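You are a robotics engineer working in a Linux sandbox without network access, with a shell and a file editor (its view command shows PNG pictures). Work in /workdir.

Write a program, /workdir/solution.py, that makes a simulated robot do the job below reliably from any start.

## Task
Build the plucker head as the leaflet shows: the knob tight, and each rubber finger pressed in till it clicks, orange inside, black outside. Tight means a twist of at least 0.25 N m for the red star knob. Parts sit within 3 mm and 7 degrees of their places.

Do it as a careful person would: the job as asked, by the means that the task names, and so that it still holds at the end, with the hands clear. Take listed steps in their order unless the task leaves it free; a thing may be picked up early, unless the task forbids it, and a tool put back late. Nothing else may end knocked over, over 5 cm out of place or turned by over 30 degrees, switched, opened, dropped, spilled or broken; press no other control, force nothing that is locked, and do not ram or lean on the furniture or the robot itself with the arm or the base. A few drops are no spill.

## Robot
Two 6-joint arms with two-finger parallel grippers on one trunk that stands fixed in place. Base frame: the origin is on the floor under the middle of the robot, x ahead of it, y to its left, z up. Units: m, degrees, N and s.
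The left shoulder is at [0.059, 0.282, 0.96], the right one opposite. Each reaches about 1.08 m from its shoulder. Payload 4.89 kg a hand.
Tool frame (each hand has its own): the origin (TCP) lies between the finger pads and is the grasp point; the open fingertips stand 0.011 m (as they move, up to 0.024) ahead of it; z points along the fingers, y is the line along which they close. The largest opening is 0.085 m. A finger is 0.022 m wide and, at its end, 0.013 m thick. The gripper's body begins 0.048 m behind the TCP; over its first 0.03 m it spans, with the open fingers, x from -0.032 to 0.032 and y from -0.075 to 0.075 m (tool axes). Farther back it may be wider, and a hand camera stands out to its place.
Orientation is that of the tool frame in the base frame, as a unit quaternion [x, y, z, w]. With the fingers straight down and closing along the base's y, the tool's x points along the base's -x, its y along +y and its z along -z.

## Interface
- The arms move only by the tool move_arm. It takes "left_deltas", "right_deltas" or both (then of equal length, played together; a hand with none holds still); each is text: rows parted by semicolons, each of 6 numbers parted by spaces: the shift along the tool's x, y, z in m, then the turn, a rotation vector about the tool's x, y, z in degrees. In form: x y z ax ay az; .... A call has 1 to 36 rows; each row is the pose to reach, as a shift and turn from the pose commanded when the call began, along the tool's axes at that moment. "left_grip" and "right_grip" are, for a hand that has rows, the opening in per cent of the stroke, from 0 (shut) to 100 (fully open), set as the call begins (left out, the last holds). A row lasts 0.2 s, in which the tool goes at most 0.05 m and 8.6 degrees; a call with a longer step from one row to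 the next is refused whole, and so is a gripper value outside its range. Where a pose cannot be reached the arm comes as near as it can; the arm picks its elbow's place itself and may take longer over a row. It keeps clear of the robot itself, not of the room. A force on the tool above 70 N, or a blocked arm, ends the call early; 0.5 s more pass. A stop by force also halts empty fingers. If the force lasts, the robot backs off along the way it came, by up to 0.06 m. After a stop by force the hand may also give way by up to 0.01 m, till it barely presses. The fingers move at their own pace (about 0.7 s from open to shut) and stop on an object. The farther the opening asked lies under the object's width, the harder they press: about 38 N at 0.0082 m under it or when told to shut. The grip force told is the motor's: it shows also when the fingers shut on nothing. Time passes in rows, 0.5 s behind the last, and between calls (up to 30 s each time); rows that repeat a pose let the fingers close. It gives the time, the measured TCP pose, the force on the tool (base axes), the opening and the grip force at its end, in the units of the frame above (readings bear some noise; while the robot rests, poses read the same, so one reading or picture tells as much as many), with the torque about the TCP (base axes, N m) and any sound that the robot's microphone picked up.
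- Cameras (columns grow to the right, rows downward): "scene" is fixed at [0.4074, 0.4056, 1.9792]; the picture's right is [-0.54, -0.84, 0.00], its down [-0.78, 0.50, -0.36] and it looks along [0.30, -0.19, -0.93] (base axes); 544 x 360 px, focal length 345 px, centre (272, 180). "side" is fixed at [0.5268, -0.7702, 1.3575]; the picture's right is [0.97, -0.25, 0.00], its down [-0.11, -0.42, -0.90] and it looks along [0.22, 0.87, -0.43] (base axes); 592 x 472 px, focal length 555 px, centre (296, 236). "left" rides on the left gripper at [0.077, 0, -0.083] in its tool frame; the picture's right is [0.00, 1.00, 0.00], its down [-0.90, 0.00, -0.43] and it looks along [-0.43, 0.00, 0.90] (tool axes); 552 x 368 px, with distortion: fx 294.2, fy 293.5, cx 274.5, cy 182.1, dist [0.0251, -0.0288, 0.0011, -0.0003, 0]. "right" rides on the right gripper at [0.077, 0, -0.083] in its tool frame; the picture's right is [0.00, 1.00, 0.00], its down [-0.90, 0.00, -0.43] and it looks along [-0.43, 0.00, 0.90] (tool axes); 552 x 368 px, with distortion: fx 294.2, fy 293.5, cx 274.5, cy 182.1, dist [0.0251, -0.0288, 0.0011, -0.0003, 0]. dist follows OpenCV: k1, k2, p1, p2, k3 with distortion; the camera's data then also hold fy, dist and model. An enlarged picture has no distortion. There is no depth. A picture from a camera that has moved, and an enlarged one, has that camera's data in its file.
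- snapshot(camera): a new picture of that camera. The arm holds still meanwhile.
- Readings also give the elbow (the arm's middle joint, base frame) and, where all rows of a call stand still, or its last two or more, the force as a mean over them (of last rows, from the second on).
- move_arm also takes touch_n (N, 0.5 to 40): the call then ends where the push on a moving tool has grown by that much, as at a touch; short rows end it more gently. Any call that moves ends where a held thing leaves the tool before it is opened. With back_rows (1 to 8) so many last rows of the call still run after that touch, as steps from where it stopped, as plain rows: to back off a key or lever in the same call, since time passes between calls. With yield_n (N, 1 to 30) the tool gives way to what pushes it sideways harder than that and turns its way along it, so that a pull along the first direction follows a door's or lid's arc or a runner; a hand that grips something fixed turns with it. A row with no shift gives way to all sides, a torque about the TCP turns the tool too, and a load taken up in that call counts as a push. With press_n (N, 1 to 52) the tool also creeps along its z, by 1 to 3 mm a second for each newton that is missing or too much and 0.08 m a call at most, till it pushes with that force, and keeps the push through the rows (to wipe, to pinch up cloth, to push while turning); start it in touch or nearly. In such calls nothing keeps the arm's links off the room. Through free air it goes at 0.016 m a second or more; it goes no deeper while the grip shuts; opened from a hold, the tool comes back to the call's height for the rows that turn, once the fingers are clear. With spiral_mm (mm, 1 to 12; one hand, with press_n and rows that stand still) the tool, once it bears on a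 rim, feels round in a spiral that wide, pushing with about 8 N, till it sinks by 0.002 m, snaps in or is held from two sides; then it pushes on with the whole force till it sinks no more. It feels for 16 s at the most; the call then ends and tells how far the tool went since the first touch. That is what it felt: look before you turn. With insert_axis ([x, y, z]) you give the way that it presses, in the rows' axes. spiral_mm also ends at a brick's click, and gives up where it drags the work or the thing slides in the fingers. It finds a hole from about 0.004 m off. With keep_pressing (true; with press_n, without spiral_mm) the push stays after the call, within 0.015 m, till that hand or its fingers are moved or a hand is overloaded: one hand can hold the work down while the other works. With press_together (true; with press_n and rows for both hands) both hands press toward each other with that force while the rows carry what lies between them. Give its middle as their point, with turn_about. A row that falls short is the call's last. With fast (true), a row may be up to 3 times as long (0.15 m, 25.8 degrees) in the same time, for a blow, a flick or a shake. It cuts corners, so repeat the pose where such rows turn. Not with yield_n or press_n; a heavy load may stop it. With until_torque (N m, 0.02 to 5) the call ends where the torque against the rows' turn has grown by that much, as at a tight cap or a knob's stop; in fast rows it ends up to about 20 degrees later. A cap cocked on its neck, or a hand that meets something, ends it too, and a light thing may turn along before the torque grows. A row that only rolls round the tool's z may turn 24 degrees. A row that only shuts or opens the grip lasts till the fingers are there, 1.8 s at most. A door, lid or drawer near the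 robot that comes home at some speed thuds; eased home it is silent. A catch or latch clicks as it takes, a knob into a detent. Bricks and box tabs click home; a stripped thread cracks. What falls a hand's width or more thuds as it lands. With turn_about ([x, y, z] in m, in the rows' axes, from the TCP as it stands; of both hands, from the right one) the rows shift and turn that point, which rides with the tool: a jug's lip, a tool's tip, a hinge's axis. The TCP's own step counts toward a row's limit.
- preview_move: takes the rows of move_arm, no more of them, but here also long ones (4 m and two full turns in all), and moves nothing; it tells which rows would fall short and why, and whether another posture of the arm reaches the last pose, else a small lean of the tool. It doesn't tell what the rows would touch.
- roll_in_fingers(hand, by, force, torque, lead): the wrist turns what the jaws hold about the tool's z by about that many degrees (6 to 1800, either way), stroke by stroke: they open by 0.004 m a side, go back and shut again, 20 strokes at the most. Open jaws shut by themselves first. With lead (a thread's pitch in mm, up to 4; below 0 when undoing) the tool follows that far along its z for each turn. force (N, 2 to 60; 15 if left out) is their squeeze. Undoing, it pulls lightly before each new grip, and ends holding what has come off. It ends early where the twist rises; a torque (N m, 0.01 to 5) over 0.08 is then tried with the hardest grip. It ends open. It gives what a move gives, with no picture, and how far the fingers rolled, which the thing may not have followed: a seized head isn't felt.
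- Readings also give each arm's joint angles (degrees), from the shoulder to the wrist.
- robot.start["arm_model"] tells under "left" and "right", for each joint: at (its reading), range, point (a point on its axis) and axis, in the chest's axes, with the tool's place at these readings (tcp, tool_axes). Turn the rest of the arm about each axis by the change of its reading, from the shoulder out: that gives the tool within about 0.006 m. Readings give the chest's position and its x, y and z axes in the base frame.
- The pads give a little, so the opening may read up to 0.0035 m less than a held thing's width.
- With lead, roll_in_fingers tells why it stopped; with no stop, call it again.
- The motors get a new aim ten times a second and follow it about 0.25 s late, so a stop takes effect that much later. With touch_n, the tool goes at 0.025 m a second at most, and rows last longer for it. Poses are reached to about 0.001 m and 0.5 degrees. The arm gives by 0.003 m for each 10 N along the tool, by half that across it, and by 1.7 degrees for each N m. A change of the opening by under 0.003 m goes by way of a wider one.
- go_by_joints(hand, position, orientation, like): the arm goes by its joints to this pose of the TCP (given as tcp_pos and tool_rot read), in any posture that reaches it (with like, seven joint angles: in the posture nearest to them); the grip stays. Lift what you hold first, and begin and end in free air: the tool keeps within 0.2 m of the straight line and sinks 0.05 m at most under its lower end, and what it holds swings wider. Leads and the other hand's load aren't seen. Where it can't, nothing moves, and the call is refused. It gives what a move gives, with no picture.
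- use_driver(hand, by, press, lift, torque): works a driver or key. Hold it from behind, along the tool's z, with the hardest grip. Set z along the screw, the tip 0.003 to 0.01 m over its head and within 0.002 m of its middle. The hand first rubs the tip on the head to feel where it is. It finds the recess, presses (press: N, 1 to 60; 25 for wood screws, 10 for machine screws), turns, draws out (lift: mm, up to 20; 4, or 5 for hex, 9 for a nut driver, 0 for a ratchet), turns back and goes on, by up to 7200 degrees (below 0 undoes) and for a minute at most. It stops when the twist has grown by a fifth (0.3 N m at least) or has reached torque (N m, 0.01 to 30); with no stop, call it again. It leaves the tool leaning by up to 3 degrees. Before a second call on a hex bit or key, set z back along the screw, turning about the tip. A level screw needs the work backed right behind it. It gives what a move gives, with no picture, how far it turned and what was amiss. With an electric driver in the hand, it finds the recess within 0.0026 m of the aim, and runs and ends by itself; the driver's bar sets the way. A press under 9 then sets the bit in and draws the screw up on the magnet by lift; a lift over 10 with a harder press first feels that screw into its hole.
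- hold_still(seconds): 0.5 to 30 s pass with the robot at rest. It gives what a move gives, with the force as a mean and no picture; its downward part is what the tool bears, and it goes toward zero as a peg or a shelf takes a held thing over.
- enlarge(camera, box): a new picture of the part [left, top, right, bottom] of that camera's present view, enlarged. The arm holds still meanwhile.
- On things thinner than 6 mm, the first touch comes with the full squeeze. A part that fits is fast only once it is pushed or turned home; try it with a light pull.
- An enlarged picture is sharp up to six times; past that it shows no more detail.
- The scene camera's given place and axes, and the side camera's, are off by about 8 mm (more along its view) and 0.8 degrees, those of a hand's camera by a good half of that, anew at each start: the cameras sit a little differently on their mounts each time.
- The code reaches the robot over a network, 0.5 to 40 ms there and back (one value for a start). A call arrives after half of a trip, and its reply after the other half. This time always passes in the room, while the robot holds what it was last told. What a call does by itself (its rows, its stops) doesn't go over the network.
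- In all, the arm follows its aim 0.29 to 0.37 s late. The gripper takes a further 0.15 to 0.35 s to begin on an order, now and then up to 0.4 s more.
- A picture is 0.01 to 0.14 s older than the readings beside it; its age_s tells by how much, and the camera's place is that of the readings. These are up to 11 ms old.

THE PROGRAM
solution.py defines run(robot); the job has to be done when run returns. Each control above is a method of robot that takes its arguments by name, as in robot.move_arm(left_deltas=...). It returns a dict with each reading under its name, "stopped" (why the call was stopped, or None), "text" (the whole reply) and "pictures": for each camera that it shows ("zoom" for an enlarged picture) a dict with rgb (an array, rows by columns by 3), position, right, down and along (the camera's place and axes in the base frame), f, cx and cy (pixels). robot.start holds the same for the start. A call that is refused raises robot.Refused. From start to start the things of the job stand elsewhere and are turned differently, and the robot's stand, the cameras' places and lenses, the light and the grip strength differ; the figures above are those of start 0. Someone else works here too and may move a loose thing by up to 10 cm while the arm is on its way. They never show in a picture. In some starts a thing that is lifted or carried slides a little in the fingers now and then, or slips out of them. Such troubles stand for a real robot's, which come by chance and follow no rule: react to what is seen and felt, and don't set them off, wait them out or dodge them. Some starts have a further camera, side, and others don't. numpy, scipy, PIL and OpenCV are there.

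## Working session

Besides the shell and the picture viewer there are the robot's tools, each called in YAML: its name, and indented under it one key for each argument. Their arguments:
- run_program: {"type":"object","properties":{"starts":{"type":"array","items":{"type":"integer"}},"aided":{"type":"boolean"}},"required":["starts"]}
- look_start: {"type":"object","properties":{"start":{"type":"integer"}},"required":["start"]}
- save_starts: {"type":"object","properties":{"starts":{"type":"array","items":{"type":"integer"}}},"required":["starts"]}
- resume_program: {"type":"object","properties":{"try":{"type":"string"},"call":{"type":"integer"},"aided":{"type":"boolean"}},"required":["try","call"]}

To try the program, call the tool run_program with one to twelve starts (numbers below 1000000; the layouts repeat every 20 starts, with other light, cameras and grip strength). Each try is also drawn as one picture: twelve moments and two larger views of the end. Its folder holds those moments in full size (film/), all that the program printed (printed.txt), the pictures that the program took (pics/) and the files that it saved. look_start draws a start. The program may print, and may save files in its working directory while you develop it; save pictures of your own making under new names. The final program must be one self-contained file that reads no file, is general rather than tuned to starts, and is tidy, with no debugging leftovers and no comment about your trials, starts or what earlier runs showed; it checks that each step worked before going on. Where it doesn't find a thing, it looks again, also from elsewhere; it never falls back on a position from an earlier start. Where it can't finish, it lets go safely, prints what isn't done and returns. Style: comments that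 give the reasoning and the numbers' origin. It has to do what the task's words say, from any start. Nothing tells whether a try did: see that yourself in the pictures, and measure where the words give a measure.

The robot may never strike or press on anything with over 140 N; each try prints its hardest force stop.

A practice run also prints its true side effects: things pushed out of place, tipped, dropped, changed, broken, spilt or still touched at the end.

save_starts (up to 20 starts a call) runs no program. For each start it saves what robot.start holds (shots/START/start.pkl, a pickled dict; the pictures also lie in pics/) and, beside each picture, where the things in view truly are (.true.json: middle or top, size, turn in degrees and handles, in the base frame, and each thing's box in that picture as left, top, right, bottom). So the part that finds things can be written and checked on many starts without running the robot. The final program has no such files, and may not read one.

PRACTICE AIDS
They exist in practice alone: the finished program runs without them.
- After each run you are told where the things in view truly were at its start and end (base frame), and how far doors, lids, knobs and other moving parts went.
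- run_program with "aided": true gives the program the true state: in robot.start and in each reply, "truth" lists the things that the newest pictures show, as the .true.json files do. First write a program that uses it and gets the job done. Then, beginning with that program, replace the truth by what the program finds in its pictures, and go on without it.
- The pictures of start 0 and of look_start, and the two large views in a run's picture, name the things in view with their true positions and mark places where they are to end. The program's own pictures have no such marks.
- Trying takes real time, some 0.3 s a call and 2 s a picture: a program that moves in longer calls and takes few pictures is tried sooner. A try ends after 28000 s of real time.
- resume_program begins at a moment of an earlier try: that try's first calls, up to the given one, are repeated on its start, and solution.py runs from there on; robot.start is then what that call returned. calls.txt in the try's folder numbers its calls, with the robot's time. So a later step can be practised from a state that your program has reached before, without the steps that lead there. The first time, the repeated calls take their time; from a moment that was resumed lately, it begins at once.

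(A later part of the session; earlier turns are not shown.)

```bash
cd /workdir && cat src/d_job.py
```

```text
# ---------------------------------------------------------------------------------------------
# The job
# ---------------------------------------------------------------------------------------------
# Per part: its width in the jaws, the height on it where the pads bear, and how far their tips go
# beyond that. The tips stay over whatever the part rests on; for the thin washer, by 1 mm only.
GRIPS = {kind: np.array(millimetres) * MM for kind, millimetres in dict(
    ring=(54, 6, 3), plate=(42, 22, 5), washer=(36, 4.5, 3.5), knob=(43, 14, 6.5),
    orange=(19, 82, 14), black=(19, 82, 14)).items()}
SHANK_WIDTH = 22 * MM             # of a finger between its collar and its ribs
SPARE = 15 * MM                   # the jaws come down this much wider than the part
# Per part, over the hub's underside: where its hole meets the first close fit, and its seat. These
# are the heights of the hub's steps and of the parts below.
STACK = dict(ring=(47 * MM, 35.5 * MM), plate=(75 * MM, 48.5 * MM), washer=(101.5 * MM, 78.5 * MM),
             knob=(101.5 * MM, 95 * MM))
KNOB_HOME = 88 * MM               # the knob's underside when it is screwed down on the washer
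KNOB_TORQUE = 0.55                # N m: well over the 0.25 that counts as tight
STUB = 12 * MM                    # how deep a finger goes into the plate
PITCHES = np.arange(0, 46, 7.5)   # leans of the hand on an upright finger: a leaning hand reaches farther
SPINS = np.array([about_z(yaw) for yaw in np.arange(0, 360, 7.5)])
UPRIGHT = 12                      # degrees; a finger that tilts more would have toppled
CONTACT = 30                      # the cost of a pose in which the hand may brush against something
RELAY = 25                        # the cost of standing a finger down for the other arm
TRIES = 8                         # per step
NOTHING = np.zeros((0, 4))        # no balls to keep clear of


def holds(part, pitches):
    """Tool poses that hold the part by its top, for every pitch and every spin about its axis."""
    width, height, beyond = GRIPS[part.kind]
    R = np.array([part.R @ SPINS @ leaning(pitch) for pitch in pitches]).reshape(-1, 3, 3)
    return part.at(height) - R[..., 2] * (fingertip(width) - beyond), R


def side_holds(finger):
    """Tool poses that hold a lying finger from above, with their costs. The cheap ones are on its
    shank, and leave its top free for the other hand."""
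    level, floor = unit(np.cross(UP, finger.axis)), max(lowest(finger), TABLE)
    jaws = hand_boxes(SHANK_WIDTH + SPARE)[:2]
    poses = []
    for closing, tip_over, lean in itertools.product((level, -level), range(-30, 31, 15), range(-60, 61, 10)):
        y = turn(finger.axis * np.radians(tip_over)) @ closing      # tipped about the finger's axis
        square = unit(np.cross(y, finger.axis))
        z = turn(y * np.radians(lean)) @ square * -np.sign(square[2])       # leaning along it
        R = np.array([np.cross(y, z), y, z]).T
        for height in (13, 34, 41, 55, 69, 83):
            p = finger.at(height * MM) - z * (fingertip(SHANK_WIDTH) - 8 * MM)
            # Backed off as far as the open jaws need to clear what the finger lies on.
            short = max(0, floor + 2 * MM + hang(R, jaws) - p[2]) / max(-z[2], 0.1)
            covers_top = height > 41 or z @ finger.axis < -0.55
            cost = (tip_over / 10) ** 2 + (lean / 20) ** 2 + abs(height - 34) / 7 + RELAY * covers_top
            poses.append((p - z * short, R, cost if short < (4 + abs(lean) / 10) * MM else np.inf))
    return tuple(np.array(column) for column in zip(*poses))


def overlap(part, middle):
    """Seen from above: how far the part reaches into the plate at that place, with 8 mm to spare."""
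    balls = balls_of(part)
    return np.max(RADIUS["plate"] + 8 * MM + balls[:, 3] - np.linalg.norm((balls[:, :3] - middle)[:, :2], axis=1))


class Job:
    """What is known of the bench, and the steps of the leaflet."""

    def __init__(self, robot):
        self.robot = robot
        self.left, self.right = self.arms = Arm(robot, "left"), Arm(robot, "right")
        self.views, self.surveys = [], 0      # pictures of the last survey; none once they are out of date
        self.parts = {}                       # all but the fingers, wherever they are
        self.mounted = []
        self.fingers, self.seated = [], []    # loose ones, and those in the plate
        self.tray_rim = NOTHING
        self.footprints = np.zeros((0, 2))    # where things were seen to stand: between them there is bench
        self.misses = []                      # tool poses at which a grasp has failed

    # ---- moving about ------------------------------------------------------------------------
    @property
    def ceiling(self):
        """A height 13 mm over everything on the job's part of the bench."""
        tops = [finger.at(HEIGHT[finger.kind])[2] for finger in self.fingers + self.seated]
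        return max([TABLE + 0.11] + tops) + 13 * MM

    def headroom(self, part):
        """How far over that place the part is carried."""
        return self.ceiling + sag(part) - part.p[2]

    def park(self, arm):
        """Takes the hand to its own side in front of the bench, out of the other's way and sight."""
        p = np.array([0.45, 0.55 * arm.sign, TABLE + 0.31])
        if np.linalg.norm(arm.p - p) > 0.03:
            arm.travel(p, leaning(0), self.ceiling)

    def other(self, arm):
        return self.right if arm is self.left else self.left

    def look_from(self, arm, target, radius, distance, *sides):
        """One picture from each side, given as (slant, bearing)."""
        self.park(self.other(arm))
        return [arm.look_from(target, radius, distance, *side, self.ceiling) for side in sides]

    def nearest_arm(self, p):
        return min((arm for arm in self.arms if arm.calibrated or arm is self.left),
                   key=lambda arm: np.linalg.norm(p - arm.base))

    # ---- finding things ----------------------------------------------------------------------
    def survey(self, arms):
        """Six wide pictures per arm, along its half of the bench; from other places each time."""
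        self.views = []
        for arm in sorted(arms, key=lambda arm: abs(arm.p[1])):
            stations = np.linspace(0.62, -0.04, 6) if arm is self.left else np.linspace(-0.5, 0.08, 6)
            if abs(arm.p[1] - stations[0]) > abs(arm.p[1] - stations[-1]):
                stations = stations[::-1]
            for k, y in enumerate(stations):
                x, slant = (0.86, 25) if (k + self.surveys) % 2 else (0.77, 38)
                target = np.array([x, y + 0.03 * (self.surveys % 3 - 1), TABLE])
                self.views += self.look_from(arm, target, None, 0.42, (slant, round(-0.5 * arm.heading(target))))
        self.surveys += 1

    def calibrate(self, arm, plate, known):
        """Fits the arm's camera mount, and the plate's pose unless it is known, to the plate's holes."""
        views = self.look_from(arm, plate.middle, 0.115, 0.26, (25, 55), (15, 0), (25, -55), (55, 0))
        before = arm.camera_error.copy()
        for seen in candidates("plate", views[1:2], plate.p[2], 2):
            if known:
                arm.camera_error[:3] += (plate.p - seen.p) @ views[1].tool
                seen = plate.copy()
            slack = (0.2, 0.2, 0.2, 0.05, 0.05, 0.1) if known else (8, 8, 8, 2, 2, 3)
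            share = fit(seen, views, 8 * MM, slack, error=arm.camera_error)
            note("calibrate", arm.side, share, seen, arm.camera_error[:3] * 1e3, np.degrees(arm.camera_error[3:]))  #DEV
            [show(view, [seen]) for view in views]  #DEV
            if share > 0.75:
                arm.calibrated = True
                return seen
            arm.camera_error[:] = before
        return None

    def make_ready(self, arm):
        """The right camera is calibrated on the plate as the left one has measured it."""
        if not arm.calibrated and not self.calibrate(arm, self.parts["plate"], known=True):
            raise Mishap(f"the {arm.side} camera could not be calibrated")

    def inspect(self, part, arm=None):
        """Refines the pose of the hub or a flat part from close by; returns the share of its outline seen."""
        arm = arm or self.nearest_arm(part.p)
        guesses = [part.copy()]
        if part.kind == "hub":
            views = self.look_from(arm, part.at(0.025), 0.11, 0.28, (45, -45), (15, 0), (45, 35))
            slack = 6, 6, 4, 0.05, 0.05, 3
        else:
            views = self.look_from(arm, part.middle, RADIUS[part.kind] + 0.02, 0.24, (45, 25), (20, -15))
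            if part.kind == "knob":     # its lobes may have turned
                guesses += [Part("knob", part.p, part.R @ about_z(yaw)) for yaw in (15, 30, 45)]
            slack = (6, 6, 2, 0.5, 0.5, 1.5) if part.kind in self.mounted else (6, 6, 6, 8, 8, 15)
        for finger in self.seated:
            hide(finger, views)
        shares = [fit(guess, views, 6 * MM, slack) for guess in guesses]
        best = guesses[np.argmax(shares)]
        part.share = fit(best, views, 2 * MM, slack)
        part.p, part.R = best.p, best.R
        note(np.round(shares, 2))  #DEV
        note("inspect", part, round(part.share, 2))  #DEV
        [show(view, [part]) for view in views]  #DEV
        return part.share

    def spot(self, kind, least=0.5):
        """The hub or a flat part, if the last survey shows that share of its outline and a close look
        bears it out. A part may lie on the bench, on its seat, or fallen on the hub or the plate."""
        floors = [2 * MM] if kind == "hub" else [2 * MM, STACK[kind][1], 16 * MM, 36 * MM, 62 * MM, 80 * MM]
        slack, clearly = ((6, 6, 6, 0.05, 0.05, 3), 0.55) if kind == "hub" else ((6, 6, 8, 6, 6, 15), 0.65)
        for floor in floors:
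            for part in candidates(kind, self.views, TABLE + floor, 3):
                if not self.left.calibrated:        # the plate is sought first, for this purpose
                    part = self.calibrate(self.left, part, known=False)
                    if part:
                        return part
                elif fit(part, self.views, 6 * MM, slack) > least and self.inspect(part) > clearly:
                    return part
        return None

    def find(self, kind):
        """Finds the hub or a flat part; surveys again, from other places, if need be."""
        for attempt, least in enumerate((0.5, 0.4, 0.3)):
            if attempt:
                self.survey(self.arms if self.left.calibrated else [self.left])
            part = self.spot(kind, least)
            if part:
                return part
        raise Mishap(f"the {kind} is nowhere to be seen")

    def follow_head(self):
        """The hub stands loose, and a push can shift it. Measures it anew, by the plate once that
        covers it, and moves along what is known to be on it."""
        before = self.parts["plate" if "plate" in self.mounted else "hub"].copy()
        now = before.copy()
        if self.inspect(now, self.left) < 0.6:
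            now = self.spot(before.kind)
        if now is None:                 # it is hidden by what is on it
            return
        spin = max((now.R @ about_z(yaw) @ before.R.T for yaw in range(0, 360, REPEATS[now.kind])), key=np.trace)
        note("head moved", (now.p - before.p) * 1e3, np.degrees(Rotation.from_matrix(spin).as_rotvec()))  #DEV
        for part in [self.parts[kind] for kind in self.mounted] + self.seated:
            part.p, part.R = now.p + spin @ (part.p - before.p), spin @ part.R

    def find_tray_rim(self):
        """The green tray's rim stands 9 mm over the bench, in the way of jaws that take a flat part."""
        sums = sum(view.flatten(np.dstack([view.clear * view.likeness("tray"), view.clear]), GRID, TABLE + 7 * MM)
                   for view in self.views)
        green = cv2.morphologyEx(np.uint8(sums[..., 0] > 0.5 * sums[..., 1] + 0.2), cv2.MORPH_OPEN, np.ones((3, 3)))
        outlines = cv2.findContours(green, cv2.RETR_EXTERNAL, cv2.CHAIN_APPROX_NONE)[0]
        if outlines:
            middle, size, angle = cv2.minAreaRect(max(outlines, key=cv2.contourArea))
            rim = rectangle(0.0, np.array(size) * GRID.cell / 2 - 3 * MM, 0)[:, :3] @ about_z(90 - angle).T
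            self.tray_rim = np.c_[GRID.point(*middle[::-1], TABLE + 4.5 * MM) + rim, np.full(len(rim), 4.5 * MM)]
            note("tray", GRID.point(*middle[::-1], 0) * 1e3, np.array(size) * 2.5, angle)  #DEV

    def find_rack(self):
        """The fingers' rack matters only as a thing to keep clear of."""
        for rack in candidates("rack", self.views, TABLE, 2):
            share = fit(rack, self.views, 6 * MM, (6, 6, 2, 0.05, 0.05, 3))
            note("rack", rack, round(share, 2))  #DEV
            if share > 0.6:
                self.parts["rack"] = rack
                return

    def is_short_of(self, colour):
        return sum(finger.kind == colour for finger in self.fingers + self.seated) < len(HOLES[colour][1])

    def find_loose_fingers(self):
        """Lists the fingers of the last survey. Shadows and the leaflet's drawings pass for one now
        and then, but with less of their outline; so those, and any that lie, get a closer look."""
        known = [self.parts["hub"]] + self.seated
        found = find_fingers(self.views, known)
        note("fingers", *["\n      %s %.2f" % (f, f.share) for f in found])  #DEV
        if "knob" not in self.mounted:          # so far they are only things to keep clear of
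            self.fingers = [finger for finger in found if finger.share > 0.6]
            return
        self.fingers = [finger for finger in found if finger.share > 0.7 and finger.tilt < UPRIGHT]
        for guess in [finger for finger in found if finger not in self.fingers]:
            if self.is_short_of(guess.kind) and all(np.linalg.norm(finger.middle - guess.middle) > 0.015
                                                    for finger in self.fingers + self.seated):
                views = self.look_from(self.nearest_arm(guess.p), guess.middle, 0.11, 0.32,
                                       (35, -45), (15, 0), (50, 0), (35, 45))
                more = find_fingers(views, known + self.fingers)
                note("closer", guess, *["\n      %s %.2f" % (f, f.share) for f in more])  #DEV
                [show(view, more) for view in views]  #DEV
                self.fingers += [finger for finger in more if finger.share > 0.6]
        if any(map(self.is_short_of, FINGERS)):         # one may have rolled under the plate's rim
            more = find_fingers(self.views, known + self.fingers + [self.parts["plate"]])
            note("under", *["\n      %s %.2f" % (f, f.share) for f in more])  #DEV
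            self.fingers += [finger for finger in more if finger.share > 0.7]
        [show(view, self.fingers) for view in self.views]  #DEV

    def take_stock(self):
        """Finds whatever is still loose, unless the last survey still holds."""
        if self.views:
< truncated lines 255-583 >
..."""Sets aside the fingers that the plate would come down on or cover."""
        for finger in list(self.fingers):
            if overlap(finger, self.parts["hub"].p) > 2 * MM:
                self.set_aside(finger)

    def feed(self, arm, goal):
        """Carries the held part over the hub, and lets it down onto its seat."""
        def height():       # if it sits deep in the jaws, their tips land first, and it slides down the last bit
            return min(arm.load().p[2], arm.tips) - goal.p[2]

        spin = self.carry(arm, goal)
        for radius in (3, 5):
            self.hover(arm, goal, STACK[goal.kind][0] - STACK[goal.kind][1] + 4 * MM, spin)
            self.lower(arm, goal)
            if height() > 1.5 * MM:     # a plain push first: a spiral that begins on the seat drags the hub
                arm.press(8)
            if height() > 1.5 * MM:
                arm.feel_in(10, radius)
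            note("fed", arm.load(), (arm.load().p - goal.p) * 1e3)  #DEV
            if height() < 3.5 * MM:
                return
            arm.move((arm.p + 4 * MM * UP, arm.R))
            arm.measure_load()
        raise Mishap(f"the {goal.kind} does not go onto the hub")

    def mount(self, kind):
        """Puts the part on the hub, with the arm that is best placed, and sees that it is seated."""
        self.take_stock()
        part, goal = self.parts[kind], self.seat_of(kind)
        if not self.is_seated(part):
            if kind == "plate":
                self.clear_way()
            self.make_room(part, lambda balls: self.top_costs(self.nearest_arm(part.p), part, balls)[2].min())
            options = [(self.top_grasp(arm, part, pitch)[0] + self.top_costs(arm, goal, NOTHING)[2][pitch].min()
                        + 10 * (not arm.calibrated), arm, pitch) for arm in self.arms for pitch in (0, 1)]
            _, arm, pitch = min(options, key=lambda option: option[0])
            self.make_ready(arm)
            self.pick(arm, part, self.top_grasp(arm, part, pitch))
            self.feed(arm, goal)
            part = Part(kind, goal.p, arm.load().R)
            self.release(arm)
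            if self.inspect(part, arm) < 0.6 or not self.is_seated(part):
                raise Mishap(f"the {kind} is not on its seat")
        self.parts[kind] = part
        if kind == "knob":
            self.tighten(part)
            self.inspect(self.parts["plate"], self.left)        # its holes' final places
            self.views = []             # the fingers have yet to be surveyed with both cameras
        self.mounted.append(kind)

    def tighten(self, knob):
        """Screws the knob down till the wrist feels the torque, and sees that it has come home."""
        p, R = holds(Part("knob", knob.p), [0])
        arm = min(self.arms, key=lambda arm: arm.strain(p, R).min() + 10 * (not arm.calibrated))
        best = arm.strain(p, R).argmin()
        self.park(self.other(arm))
        arm.travel(p[best] + 0.02 * UP, R[best], self.ceiling, GRIPS["knob"][0] + SPARE)
        arm.settle(p[best], R[best], touch=8)
        # Six turns bring it down; one call makes about three.
        tight = any("torque asked for" in arm.roll(1800, KNOB_TORQUE) for _ in range(6))
        self.release(arm)
        knob.p[2] = self.parts["hub"].p[2] + KNOB_HOME
        if not tight or self.inspect(knob, arm) < 0.6 or knob.p[2] > self.parts["hub"].p[2] + KNOB_HOME + 2.5 * MM:
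            raise Mishap("the knob is not down and tight")

    # ---- steps 6 and 7: the fingers ----------------------------------------------------------
    def free_holes(self, colour):
        plate = self.parts["plate"]
        holes = [Part(colour, plate.at(HEIGHT["plate"] - STUB) + plate.R @ middle) for middle in hole_middles(colour)]
        return [hole for hole in holes if all(np.linalg.norm(hole.p - finger.p) > 0.01 for finger in self.seated)]

    def meeting(self, giver, taker, pitch):
        """The cheapest way for the two hands to meet at the giver's finger: the cost, the giver's tool
        pose, and the taker's in the finger's frame."""
        spots = {(self.parts["hub"].p[0] - 0.08, -0.05): 0, (0.66, 0.0): 3}     # over the bench if both reach there
        options = []
        for spot, height, rise, bearing in itertools.product(spots, (0.09, 0.16), (35, 50, 65, 80), (60, 90, 120)):
            axis = np.cos(np.radians(rise)) * bearings(bearing * taker.sign) + np.sin(np.radians(rise)) * UP
            finger = Part(giver.held.kind, np.r_[spot, self.ceiling + height] - 0.045 * axis, swing(UP, axis))
            R = finger.R @ SPINS @ giver.held.R.T
            p = finger.p - R @ giver.held.p
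            # The giver comes from its own side, which keeps the wrists apart. To point back at the
            # robot, it would have to pass through its full stretch.
            giving = giver.strain(p, R) + 20 * np.maximum(0.3 + R[:, 1, 2] * giver.sign, 0)
            giving[(R[:, 0, 2] < 0) | (p[:, 2] - giver.depth(p, R) < self.ceiling)] = np.inf
            k = giving.argmin()
            q, Q = holds(finger, [pitch])
            gap = taker.clearance(q, Q, GRIPS[finger.kind][0] + SPARE, giver.balls(p[k], R[k], SHANK_WIDTH))
            taking = np.maximum(taker.strain(q, Q), taker.strain(q + 0.06 * axis, Q)) \
                + (np.maximum(25 * MM - gap, 0) / (4 * MM)) ** 2
            j = taking.argmin()
            hold = R[k] @ giver.held.R
            options.append((giving[k] + taking[j] + spots[spot] + 20 * (height - 0.09),
                            (p[k], R[k]), ((q[j] - finger.p) @ hold, hold.T @ Q[j])))
        return min(options, key=lambda option: option[0])

    def hand_over(self, giver, taker, pitch):
        """Passes a finger that is held by its shank to the other hand, which takes it by its top."""
        cost, pose, (hold_p, hold_R) = self.meeting(giver, taker, pitch)
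        note("handover cost", round(cost, 1), pose[0], pose[1][:, 2], pose[1] @ giver.held.axis)  #DEV
        if cost > CONTACT:
            giver.taken_at = self.open_place(giver)
            raise Mishap("the second hand has no room at the finger, which is laid down for a better hold")
        giver.travel(*pose, self.ceiling)
        giver.measure_load(self.fingers + self.seated)
        finger = giver.load()
        p, R, width = finger.p + finger.R @ hold_p, finger.R @ hold_R, GRIPS[finger.kind][0]
        try:
            taker.travel(p + 0.06 * finger.axis, R, self.ceiling, width + SPARE)
            taker.settle(p + 0.04 * finger.axis, R)
            show(taker.look(finger.middle, 0.07), [finger])  #DEV
            taker.settle(p, R, touch=6)
            taker.set_jaws(0)
            if abs(taker.opening - width) > 4 * MM:
                raise Mishap("the second hand missed the finger")
        except Mishap:
            taker.set_jaws(width + SPARE)
            taker.move((taker.p + 0.06 * finger.axis, taker.R))
            self.park(taker)
            raise
        taker.take(finger)
        taker.taken_at = None
        giver.set_jaws(SHANK_WIDTH + 20 * MM)
        giver.settle(giver.p - 0.08 * giver.R[:, 2], giver.R)
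        self.park(giver)
        taker.measure_load(self.fingers + self.seated)

    def fetch(self, arm, finger, pitch):
        """Gets the finger into the arm's hand, held by its top with the pitch of that number."""
        if finger.tilt < UPRIGHT:
            self.pick(arm, finger, self.top_grasp(arm, finger, pitch))
            arm.taken_at = None
        else:
            giver = self.other(arm)
            self.pick(giver, finger, self.side_grasp(giver, finger, self.obstacles([finger])))
            self.hand_over(giver, arm, PITCHES[pitch])

    def fetch_costs(self, finger, balls):
        """By arm and pitch: the cost of fetching the finger from among the balls."""
        if finger.tilt < UPRIGHT:
            return np.array([self.top_costs(arm, finger, balls)[2].min(1) for arm in self.arms])
        return np.array([self.side_grasp(self.other(arm), finger, balls)[0] + (PITCHES / 20) ** 2
                         for arm in self.arms])

    def set_aside(self, finger):
        """Stands the finger on a free place."""
        cost = self.fetch_costs(finger, self.obstacles([finger])) + [[0], [10 * (not self.right.calibrated)]]
        side, pitch = np.unravel_index(cost.argmin(), cost.shape)
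        arm = self.arms[side]
        self.make_ready(arm if finger.tilt < UPRIGHT else self.right)
        note("ASIDE", finger, arm.side, PITCHES[pitch], cost.min())  #DEV
        self.fetch(arm, finger, pitch)
        self.stand(arm, arm)

    def make_room(self, part, cost_among):
        """Sets aside a finger that leaves the hand no room at the part; returns whether there was one."""
        def cost_without(*fingers):
            return cost_among(self.obstacles([part, *fingers]))

        away = {finger: np.linalg.norm(finger.middle - part.middle) for finger in self.fingers if finger is not part}
        near = [finger for finger in away if away[finger] < 0.15]
        if not near or not cost_without() > cost_without(*near) + CONTACT / 2:
            return False
        self.set_aside(min(near, key=lambda finger: cost_without(finger) + 20 * away[finger]))
        return True

    def choose(self, colour):
        """The next finger of that colour, its hole, the arm that inserts it, that hand's pitch, and the
        other hand's pitch if that has to bring the finger within reach first.

        Fingers are shared out over the holes at the least total cost, rated as if all other holes
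        were full. The pair that would then be hardest goes first, while there is still room; a
        finger that is hemmed in by loose ones waits till they are gone, and one that has fallen on
        the plate goes before all."""
        holes = self.free_holes(colour)
        fingers = [finger for finger in self.fingers if finger.kind == colour]
        placing = np.array([[self.top_costs(arm, hole, self.obstacles([hole], holes))[2].min(1) for arm in self.arms]
                            for hole in holes])

        def totals(direct):             # by finger, hole, arm and pitch
            relayed = direct[:, ::-1].min(2, keepdims=True) + RELAY
            return np.minimum(np.minimum(direct, relayed)[:, None] + placing, 500)

        alone = totals(np.array([self.fetch_costs(finger, self.obstacles(self.fingers, holes)) for finger in fingers]))
        direct = np.array([self.fetch_costs(finger, self.obstacles([finger], holes)) for finger in fingers])
        now = totals(direct)
        urgency = np.where(now.min((2, 3)) < 500, 3 * alone.min((2, 3)) - 2 * now.min((2, 3)), -np.inf)
        urgency += [[1000 * (lowest(finger) > TABLE + 0.04)] for finger in fingers]
        pairs = list(zip(*optimize.linear_sum_assignment(alone.min((2, 3)))))
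        note("pairs", [(int(f), int(h), round(float(alone[f, h].min()), 1), round(float(now[f, h].min()), 1)) for f, h in pairs])  #DEV
        f, h = max(pairs, key=urgency.__getitem__)
        arm, pitch = np.unravel_index(now[f, h].argmin(), now[f, h].shape)
        first_pitch = direct[f, 1 - arm].argmin() if direct[f, 1 - arm].min() + RELAY < direct[f, arm, pitch] else None
        return fingers[f], holes[h], self.arms[arm], pitch, first_pitch

    def insert(self, arm, hole, pitch):
        """Presses the held finger in till it clicks; each new try feels wider and presses harder."""
        for newtons, radius in ((20, 3), (26, 5), (32, 7)):
            self.hover(arm, hole, STUB + 6 * MM, self.carry(arm, hole))
            arm.feel_in(newtons, radius)
            note("fed", arm.load(), (arm.load().p - hole.p) * 1e3, arm.heard("snap", "click"))  #DEV
            sunk = "it sank" in str(arm.reply["stopped"]) and arm.load().p[2] < hole.p[2] + STUB / 3
            if arm.heard("snap", "click") or arm.resists_pull():
                self.seated.append(hole)
                self.release(arm)
                return
            if sunk:                    # it is held askew and bears on its collar; let go, it stands up in the hole
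                self.release(arm)
                self.fetch(arm, hole.copy(), pitch)
        raise Mishap(f"the {hole.kind} finger does not click in")

    def fit_finger(self, colour):
        """Fetches and inserts one finger of that colour, after setting aside any that hem it in."""
        self.make_ready(self.right)
        for _ in range(4):
            self.take_stock()
            if not any(finger.kind == colour for finger in self.fingers):
                raise Mishap(f"no {colour} finger is to be seen")
            finger, hole, arm, pitch, first_pitch = self.choose(colour)
            if not self.make_room(finger, lambda balls: self.fetch_costs(finger, balls).min()):
                break
        else:
            raise Mishap(f"there is no room at the {colour} finger")
        note("CHOICE", finger, "->", hole, arm.side, PITCHES[pitch], first_pitch)  #DEV
        if first_pitch is not None:
            self.fetch(self.other(arm), finger, first_pitch)
            finger = self.stand(self.other(arm), arm)
        self.fetch(arm, finger, pitch)
        self.insert(arm, hole, pitch)

    # ---- the whole ---------------------------------------------------------------------------
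    def retry(self, step, *arguments):
        """Does the step. After a mishap the hands are freed, and it begins anew with a fresh survey."""
        for attempt in range(TRIES):
            try:
                if attempt:
                    self.views = []
                    for arm in self.arms:
                        self.let_go(arm)
                return step(*arguments)
            except Mishap as mishap:
                print(mishap)
                note("MISHAP", mishap)  #DEV
        raise Mishap(f"Giving up after {TRIES} tries")

    def build(self):
        for kind in STACK:
            self.retry(self.mount, kind)
        for colour in FINGERS:
            while self.free_holes(colour):
                self.retry(self.fit_finger, colour)

    def left_to_do(self):
        steps = [kind for kind in STACK if kind not in self.mounted]
        for colour in FINGERS:
            count = len(HOLES[colour][1]) - sum(finger.kind == colour for finger in self.seated)
            steps += [f"{count} {colour} finger(s)"] * (count > 0)
        return steps

    def withdraw(self):
        """Ends with both hands empty and away from the bench."""
        for arm in sorted(self.arms, key=lambda arm: arm.held is None):
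            for step in (self.let_go, self.park):
                try:
                    step(arm)
                except Mishap as mishap:
                    print(mishap)


def run(robot):
    job = Job(robot)
    DEV["job"] = job  #DEV
    try:
        job.build()
        print("The plucker head is built.")
    except Mishap as mishap:
        print(f"{mishap}. Not done: {', '.join(job.left_to_do())}")
    finally:  #DEV
        finish()  #DEV
    job.withdraw()
```

```bash
cd /workdir && sed -n 253,585p src/d_job.py
```

```text
        """Finds whatever is still loose, unless the last survey still holds."""
        if self.views:
            return
        self.survey([arm for arm in self.arms if arm.calibrated or arm is self.left])
        if self.mounted:
            self.follow_head()
        for kind in ("plate", "hub", "ring", "washer", "knob"):
            if kind not in self.mounted:
                self.parts[kind] = self.find(kind)
        self.mounted = self.mounted or ["hub"]          # the leaflet's step 1: it stands upright already
        self.find_tray_rim()
        self.find_rack()
        self.find_loose_fingers()
        things = [self.parts[kind] for kind in ("hub", "rack") if kind in self.parts]
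        feet = [finger.p[None] for finger in self.fingers if finger.share > 0.75 and finger.tilt < UPRIGHT]
        self.footprints = np.vstack([self.footprints] + [
            points[:, :2] for points in [self.tray_rim, *map(balls_of, things), *feet]])

    # ---- choosing how to hold ----------------------------------------------------------------
    def obstacles(self, without=(), more=()):
        """All known things as balls, less and plus those parts."""
        things = list(self.parts.values()) + self.fingers + self.seated + list(more)
        if "plate" in self.mounted:     # the hand comes from above, so it cannot get under the plate
            things += [Part("plate", self.parts["plate"].p - depth * UP) for depth in (15 * MM, 30 * MM)]
        return np.vstack([self.tray_rim] + [balls_of(thing) for thing in things if thing not in without])

    def costs(self, arm, p, R, width, balls, rise):
        """For tool poses: a cost for reach, there and that much higher, and for nearness to things."""
        cost = np.maximum(arm.strain(p, R), arm.strain(p + rise * UP, R))
        boxes = hand_boxes(width + SPARE)
        cost[p[:, 2] - hang(R, boxes[6:]) < TABLE + 0.028] = np.inf                 # the rack is 18 mm high
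        cost += (np.maximum(TABLE + 2 * MM - p[:, 2] + hang(R, boxes[:2]), 0) / MM) ** 2
        for missed_p, missed_R in self.misses:
            cost += 8 * (np.linalg.norm(p - missed_p, axis=1) < 0.02) * (np.abs(R[..., 1] @ missed_R[:, 1]) > 0.94)
        good = np.isfinite(cost)
        if good.any():
            gap = arm.clearance(p[good], R[good], width + SPARE, balls)
            cost[good] += (np.maximum(10 * MM - gap, 0) / (3 * MM)) ** 2 + CONTACT * (gap < 1.5 * MM)
        return cost

    def top_costs(self, arm, part, balls):
        """The poses that hold the part by its top, and their costs, by pitch and spin."""
        pitches = PITCHES if part.kind in FINGERS else PITCHES[:2]
        p, R = holds(part, pitches)
        cost = self.costs(arm, p, R, GRIPS[part.kind][0], balls, self.headroom(part))
        cost = cost.reshape(len(pitches), -1) + (pitches[:, None] / (20 if part.kind in FINGERS else 3)) ** 2 / 2
        return p.reshape(*cost.shape, 3), R.reshape(*cost.shape, 3, 3), cost

    def top_grasp(self, arm, part, pitch):
        p, R, cost = self.top_costs(arm, part, self.obstacles([part]))
        best = pitch, cost[pitch].argmin()
        return cost[best], p[best], R[best]

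    def side_grasp(self, arm, finger, balls):
        p, R, cost = side_holds(finger)
        cost = cost + self.costs(arm, p, R, SHANK_WIDTH, balls, self.headroom(finger))
        return cost.min(), p[cost.argmin()], R[cost.argmin()]

    def deliveries(self, arm, goal):
        """The tool poses that put the held part at the goal, one for each spin that the goal allows."""
        if goal.kind == "plate":        # the square drive leaves four ways
            R = goal.R @ SPINS[::len(SPINS) // 4] @ arm.held.R.T
        else:
            x = unit(np.cross([0, 1, 0], arm.held.axis))
            R = SPINS @ np.array([-x, np.cross(arm.held.axis, -x), arm.held.axis])
        return goal.p - R @ arm.held.p, R

    def delivery_costs(self, arm, goal):
        # The stack lies under the jaws' tips by the way that its parts are held.
        balls = np.vstack([NOTHING, *map(balls_of, self.fingers)]) if goal.kind in STACK else self.obstacles()
        return self.costs(arm, *self.deliveries(arm, goal), GRIPS[goal.kind][0], balls, self.headroom(goal))

    # ---- picking up and setting down ---------------------------------------------------------
    def pick(self, arm, part, grasp):
        """Takes the part with the grasp (cost, position, axes), after a last look from just over it."""
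        cost, p, R = grasp
        if not np.isfinite(cost):
            raise Mishap(f"the {part.kind} part is out of reach")
        self.park(self.other(arm))
        standing = part.kind in FINGERS and part.tilt < UPRIGHT
        lying = part.kind in FINGERS and not standing
        width = SHANK_WIDTH if lying else GRIPS[part.kind][0]
        above = max(part.at(HEIGHT[part.kind])[2], part.middle[2] + 0.03) + 12 * MM
        arm.travel(np.r_[p[:2], above + hang(R, hand_boxes(width + SPARE)[:2])], R, self.ceiling, width + SPARE)
        view, before = arm.look(part.middle, RADIUS.get(part.kind, 45 * MM) + 15 * MM), part.copy()
        share = fit(part, [view], 5 * MM, (4, 4, 1, 0.5, 0.5, 0.5) if standing else (3, 3, 1, 2, 2, 3))
        note("last look", arm.side, part, round(share, 2), (part.middle - before.middle) * 1e3, "cost", round(cost, 1))  #DEV
        show(view, [part])  #DEV
        if share < 0.5:
            raise Mishap(f"the {part.kind} part is not where it was seen")
        spin = part.R @ before.R.T
        p, R = part.p + spin @ (p - before.p), spin @ R
        self.misses.append((p, R))      # till the grasp has proved itself
        arm.settle(np.r_[p[:2], arm.p[2]], R)
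        if arm.move((p, R), touch=6) and arm.p[2] > p[2] + 3.5 * MM:
            raise Mishap(f"the jaws met something beside the {part.kind} part")
        arm.set_jaws(0)
        # The pads give by up to 3.5 mm. A lying finger is 16 to 26.5 mm wide, as the place may be.
        if not (-9 if lying else -4) * MM < arm.opening - width < (5.5 if lying else 1.5) * MM:
            raise Mishap(f"the jaws did not close on the {part.kind} part alone")
        arm.take(part)
        arm.held.p[1] -= arm.held.at(-arm.held.p @ arm.held.axis)[1]        # the jaws have centred it
        arm.taken_at = arm.p, arm.R
        self.parts.pop(part.kind, None)
        self.fingers = [finger for finger in self.fingers if finger is not part]
        self.lift(arm, part)
        self.misses.pop()

    def lift(self, arm, part):
        """Lifts the part that the jaws have just closed on, and it alone, to the ceiling."""
        (p, R), width = arm.taken_at, arm.opening
        # 18 mm up frees a finger from the rack. Half a tray weighs over 3 N, and shows at once.
        lifted = p + (18 if part.kind in FINGERS else 6) * MM * UP
        arm.move((lifted, R), (lifted, R), step=10 * MM)
        note("lifted", arm.force)  #DEV
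        if part.kind in FINGERS and arm.opening < width - 1 * MM:       # it tapers by that much in 9 mm
            arm.move((p, R), step=4 * MM, touch=3)
            arm.held = None
            raise Mishap(f"the {part.kind} finger slides in the jaws")
        if arm.bears_more():
            arm.move((p, R), step=10 * MM)
            if part.kind in FINGERS or not self.pull_off_tray(arm):
                arm.held = None
                raise Mishap(f"something came up with the {part.kind} part")
        if "plate" in self.mounted and part.p[2] < self.parts["plate"].p[2] - 0.02:
            middle = self.parts["plate"].p
            under = overlap(part, middle)
            if under > 0:               # out from under the plate's rim first
                arm.move((lifted + unit((part.middle - middle) * [1, 1, 0]) * under, R), step=10 * MM)
        if part.kind in ("ring", "washer", "knob") and len(self.tray_rim):
            self.draw_inward(arm)
        arm.rise(self.ceiling)
        arm.measure_load(self.fingers + self.seated)

    def draw_inward(self, arm):
        """Takes a small part low over the bench towards the tray's middle, as far as the way is free:
        it lay near the bench's edge, and one that falls there from higher up can roll off."""
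        balls, load = self.obstacles(), balls_of(arm.load())
        raised = 14 * MM * UP           # which brings it 11 mm over the tray's rim
        way = (self.tray_rim[:, :3].mean(0) - arm.load().p) * [1, 1, 0]
        shifts = raised + np.arange(0, min(np.linalg.norm(way), 0.15) + 1 * MM, 5 * MM)[:, None] * unit(way)
        p, R = arm.p + shifts, np.tile(arm.R, (len(shifts), 1, 1))
        gap = np.minimum(arm.clearance(p, R, arm.opening, balls),
                         (gaps(load[:, :3] + shifts[:, None], balls) - load[:, 3]).min(1))
        free = np.cumprod((gap > 6 * MM) & (arm.strain(p + self.headroom(arm.load()) * UP, R) < 5)).sum()
        note("inward", free, len(p), gap[:3] * 1e3)  #DEV
        if free > 1:
            arm.move((p[0], arm.R), (p[free - 1], arm.R), step=20 * MM)
            arm.taken_at = np.r_[arm.p[:2], arm.taken_at[0][2]], arm.R      # a safer place to put it back

    def tray_hold(self, arm):
        """A tool pose for the other hand, with its shut jaws on the tray as near to the arm's hand as
        there is room; None if there is none."""
        helper, middle = self.other(arm), self.tray_rim[:, :3].mean(0)
        spots = [middle + (arm.p - middle) * [share, share, 0] + [0, aside * helper.sign, 0]
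                 for share in (0, 0.25, 0.5, 0.75) for aside in (0, 0.03, 0.06, 0.09)]
        axes = [about_z(helper.heading(middle) + bearing) @ leaning(pitch) @ about_z(roll)
                for bearing in (0, 15, 30, 60) for pitch in (20, 30) for roll in range(0, 360, 30)]
        spots, R = (np.array(column) for column in zip(*itertools.product(spots, axes)))
        p = spots + (hang(R, hand_boxes(0)[:2]) + 3 * MM)[:, None] * UP
        hand = arm.balls(arm.p, arm.R, arm.opening)
        # It sinks as it presses, so things count as higher; it comes down past the other hand, so that counts as lower.
        balls = np.vstack([self.obstacles() + [0, 0, 8 * MM, 0]]
                          + [hand + [0, 0, -lower, 8 * MM] for lower in (0, 0.04, 0.08, 0.12)])
        cost = self.costs(helper, p, R, -SPARE, balls, self.ceiling - TABLE)
        best = (cost + 100 * np.linalg.norm(spots - arm.p, axis=1)).argmin()
        note("hold tray", cost[best], spots[best] * 1e3, R[best][:, 2], R[best][:, 0])  #DEV
        return (p[best], R[best]) if cost[best] < CONTACT else None

    def pull_off_tray(self, arm):
        """Pulls up a part that is jammed on the tray's rim, while the other hand holds the tray down.
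        Returns whether it came free."""
        helper = self.other(arm)
        hold = gaps(arm.load().p, self.tray_rim) < 0.04 and self.tray_hold(arm)
        if not hold:
            return False
        p, R = hold
        # It comes in level along its own heading, which keeps it off the other hand's wrist.
        above = np.r_[p[:2], self.ceiling + helper.depth(p, R)]
        aside = above + 0.12 * unit((helper.base - p) * [1, 1, 0])
        helper.travel(aside, R, self.ceiling, 0)
        try:
            helper.move((above, R), (p + 0.02 * UP, R))
            helper.move((p - 6 * MM * UP, R), step=4 * MM, touch=4)
            for _ in range(3):
                helper.pull(-30, 0.5)
            return self.work_loose(arm)
        finally:
            helper.settle(above, R)
            helper.move((aside, R))
            self.park(helper)

    def work_loose(self, arm):
        """Pulls steadily at a jammed part, which then creeps out; returns whether it came free."""
        part, (p, R) = arm.load(), arm.taken_at
        newtons = min(0.45 * arm.squeeze, 15)           # the pads slip at 0.55 of their squeeze
        for _ in range(50):
            before = arm.p[2]
            arm.pull(newtons, 15 if arm.bears_more() else 1)
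            if not arm.bears_more() and arm.p[2] > p[2] + 12 * MM:
                return True
            # The pads creep too. Once they may be half off it they take it anew, unless it is just giving way.
            if arm.bears_more() and arm.tips > part.middle[2] and arm.p[2] < before + 1 * MM:
                arm.set_jaws(arm.opening + 10 * MM)
                view, axis = arm.look(part.middle, RADIUS[part.kind] + 15 * MM), part.axis
                share = fit(part, [view], 6 * MM, (3, 3, 4, 10, 10, 1))
                note("J open", part, round(share, 2), arm.squeeze)  #DEV
                show(view, [part])  #DEV
                if share < 0.6 or angle_between(part.axis, axis) > 4:
                    return False        # it has tipped, and would flip in a grip from the old direction
                arm.settle(p - 1.5 * MM * UP, R)
                arm.set_jaws(0)
                arm.take(part)
                arm.pull(newtons, 1)
        arm.settle(p, R)
        return False

    def hover(self, arm, goal, height, spin):
        """Brings the held part to that height over its goal, allowing for how it now sits in the jaws."""
        p, R = self.deliveries(arm, goal)
        arm.settle(p[spin] + height * UP, R[spin], touch=8)

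    def carry(self, arm, goal):
        """Carries the held part to the ceiling over its goal and measures it there; returns the spin."""
        cost = self.delivery_costs(arm, goal)
        spin = cost.argmin()
        note("delivery", arm.side, goal, "cost", round(cost[spin], 1), "spin", spin)  #DEV
        if not np.isfinite(cost[spin]):
            raise Mishap(f"the {arm.side} arm cannot reach the place of the {goal.kind} part")
        p, R = self.deliveries(arm, goal)
        arm.travel(p[spin] + self.headroom(goal) * UP, R[spin], self.ceiling)
        arm.measure_load(self.fingers + self.seated)
        self.hover(arm, goal, self.ceiling - goal.p[2] - 5 * MM, spin)
        return spin

    def lower(self, arm, goal):
        """Lowers the held part till it touches; returns how far over the goal it then is."""
        arm.move((arm.p + (goal.p[2] - 2 * MM - arm.load().p[2]) * UP, arm.R), step=4 * MM, touch=3)
        return arm.load().p[2] - goal.p[2]

    def release(self, arm):
        arm.set_jaws(arm.opening + 12 * MM)
        arm.rise(self.ceiling)

    def free_places(self, half=np.zeros(3)):
        """Points with room for a finger, which stands there or else lies from -half to half, and their
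        costs; best first, which is near the hub and far from the bench's edge."""
        hub, balls = self.parts["hub"].p, self.obstacles()
        # The leaflet stands behind the hub.
        steps = itertools.product(np.arange(-0.3, 0.07 - abs(half[0]), 0.02), np.arange(-0.7, 0.45, 0.02), [0])
        places = np.r_[hub[:2], TABLE] + list(steps)
        if half.any() and "rack" in self.parts:         # it may lie on the rack, whose holes keep it from standing
            rack, steps = self.parts["rack"], itertools.product((-0.03, 0, 0.03), (-0.06, -0.03, 0, 0.03, 0.06), [0])
            places = np.vstack([places, rack.at(HEIGHT["rack"]) + list(steps) @ rack.R.T])
        borders = spatial.ConvexHull(self.footprints).equations
        cost = np.zeros(len(places))
        for points in places - half, places, places + half:
            inside = -(points[:, :2] @ borders[:, :2].T + borders[:, 2]).max(1)
            gap = gaps(points + 27 * MM * UP, balls)
            away = np.linalg.norm((points - hub)[:, :2], axis=1)
            free = (inside > 0) & (gap > 25 * MM) & (away > RADIUS["plate"] + 0.04)
            cost = np.maximum(cost, np.where(free, 10 * away + 60 * np.maximum(0.1 - inside, 0), np.inf))
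        best = np.argsort(cost)[:np.isfinite(cost).sum()]
        return places[best], cost[best]

    def stand(self, arm, next_arm):
        """Stands the held finger on a free place, where next_arm can take it."""
        balls, options = self.obstacles(), []
        for place, cost in zip(*self.free_places()):
            if len(options) > 2 and cost > options[2][0]:       # no later place can be among the best three
                break
            spot = Part(arm.held.kind, place)
            cost += self.delivery_costs(arm, spot).min()
            if np.isfinite(cost):
                options.append((cost + min(self.top_costs(next_arm, spot, balls)[2].min(), 500), spot))
                options.sort(key=lambda option: option[0])
        if not options:
            raise Mishap("there is no free place for the finger")
        # If it touches too early at every place, it hangs askew, and is let go where it touches.
        for _, spot in options[:3]:
            self.carry(arm, spot)
            if self.lower(arm, spot) < 8 * MM:          # the tray's floor is 4 mm thick
                break
        self.fingers.append(Part(arm.held.kind, arm.load().p))
        self.release(arm)
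        return self.fingers[-1]

    def open_place(self, arm):
        """A tool pose that lays the held finger in the open, or else back where it was."""
        p, R = arm.taken_at
        finger = Part(arm.held.kind, p + R @ arm.held.p, R @ arm.held.R)
        offset = p - np.r_[finger.middle[:2], lowest(finger) + 3 * MM]
        options, balls = [(500, p, R)], self.obstacles()
        for spin in SPINS[::4]:
            places, cost = self.free_places(spin @ finger.axis * [0.04, 0.04, 0])
            goals = places + spin @ offset
            cost += self.costs(arm, goals, np.tile(spin @ R, (len(goals), 1, 1)), SHANK_WIDTH, balls,
                               self.headroom(finger))
            for k in np.argsort(cost)[:min(2, np.isfinite(cost).sum())]:
                laid = Part(finger.kind, goals[k] + spin @ (finger.p - p) + 3 * MM * UP, spin @ finger.R)
                options.append((cost[k] + self.fetch_costs(laid, balls).min(), goals[k], spin @ R))
        return min(options, key=lambda option: option[0])[1:]

    def let_go(self, arm):
        """Frees the hand: a finger that is held by its top is stood up, anything else is put back."""
        if arm.held is not None and arm.taken_at is None:
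            self.stand(arm, arm)
            return
        if arm.held is not None:
            p, R = arm.taken_at
            if arm.opening < GRIPS[arm.held.kind][0] / 2:
                # It has flipped on edge. Leaning twice as far as it could stand, it falls flat instead of rolling.
                R = np.array([R @ turn([np.radians(lean), 0, 0]) for lean in (30, -30)])
                R = R[self.costs(arm, np.array([p, p]) + 0.01 * UP, R, arm.opening, self.obstacles(), 0.03).argmin()]
            arm.travel(p + 0.035 * UP, R, self.ceiling)
            arm.move((p - 8 * MM * UP, R), step=4 * MM, touch=3)
        self.release(arm)

    # ---- steps 2 to 5: the stack on the hub --------------------------------------------------
    def seat_of(self, kind):
        hub = self.parts["hub"]
        return Part(kind, hub.at(STACK[kind][1]), hub.R)

    def is_seated(self, part):
        """Whether it is within the job's 3 mm and 7 degrees; the knob may be anywhere on its thread."""
        off = part.p - self.seat_of(part.kind).p
        low = KNOB_HOME - STACK["knob"][1] if part.kind == "knob" else 0
        return np.hypot(*off[:2]) < 3 * MM and low - 2.5 * MM < off[2] < 2.5 * MM and part.tilt < 6

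    def clear_way(self):
        """Sets aside the fingers that the plate would come down on or cover."""
        for finger in list(self.fingers):
            if overlap(finger, self.parts["hub"].p) > 2 * MM:
```

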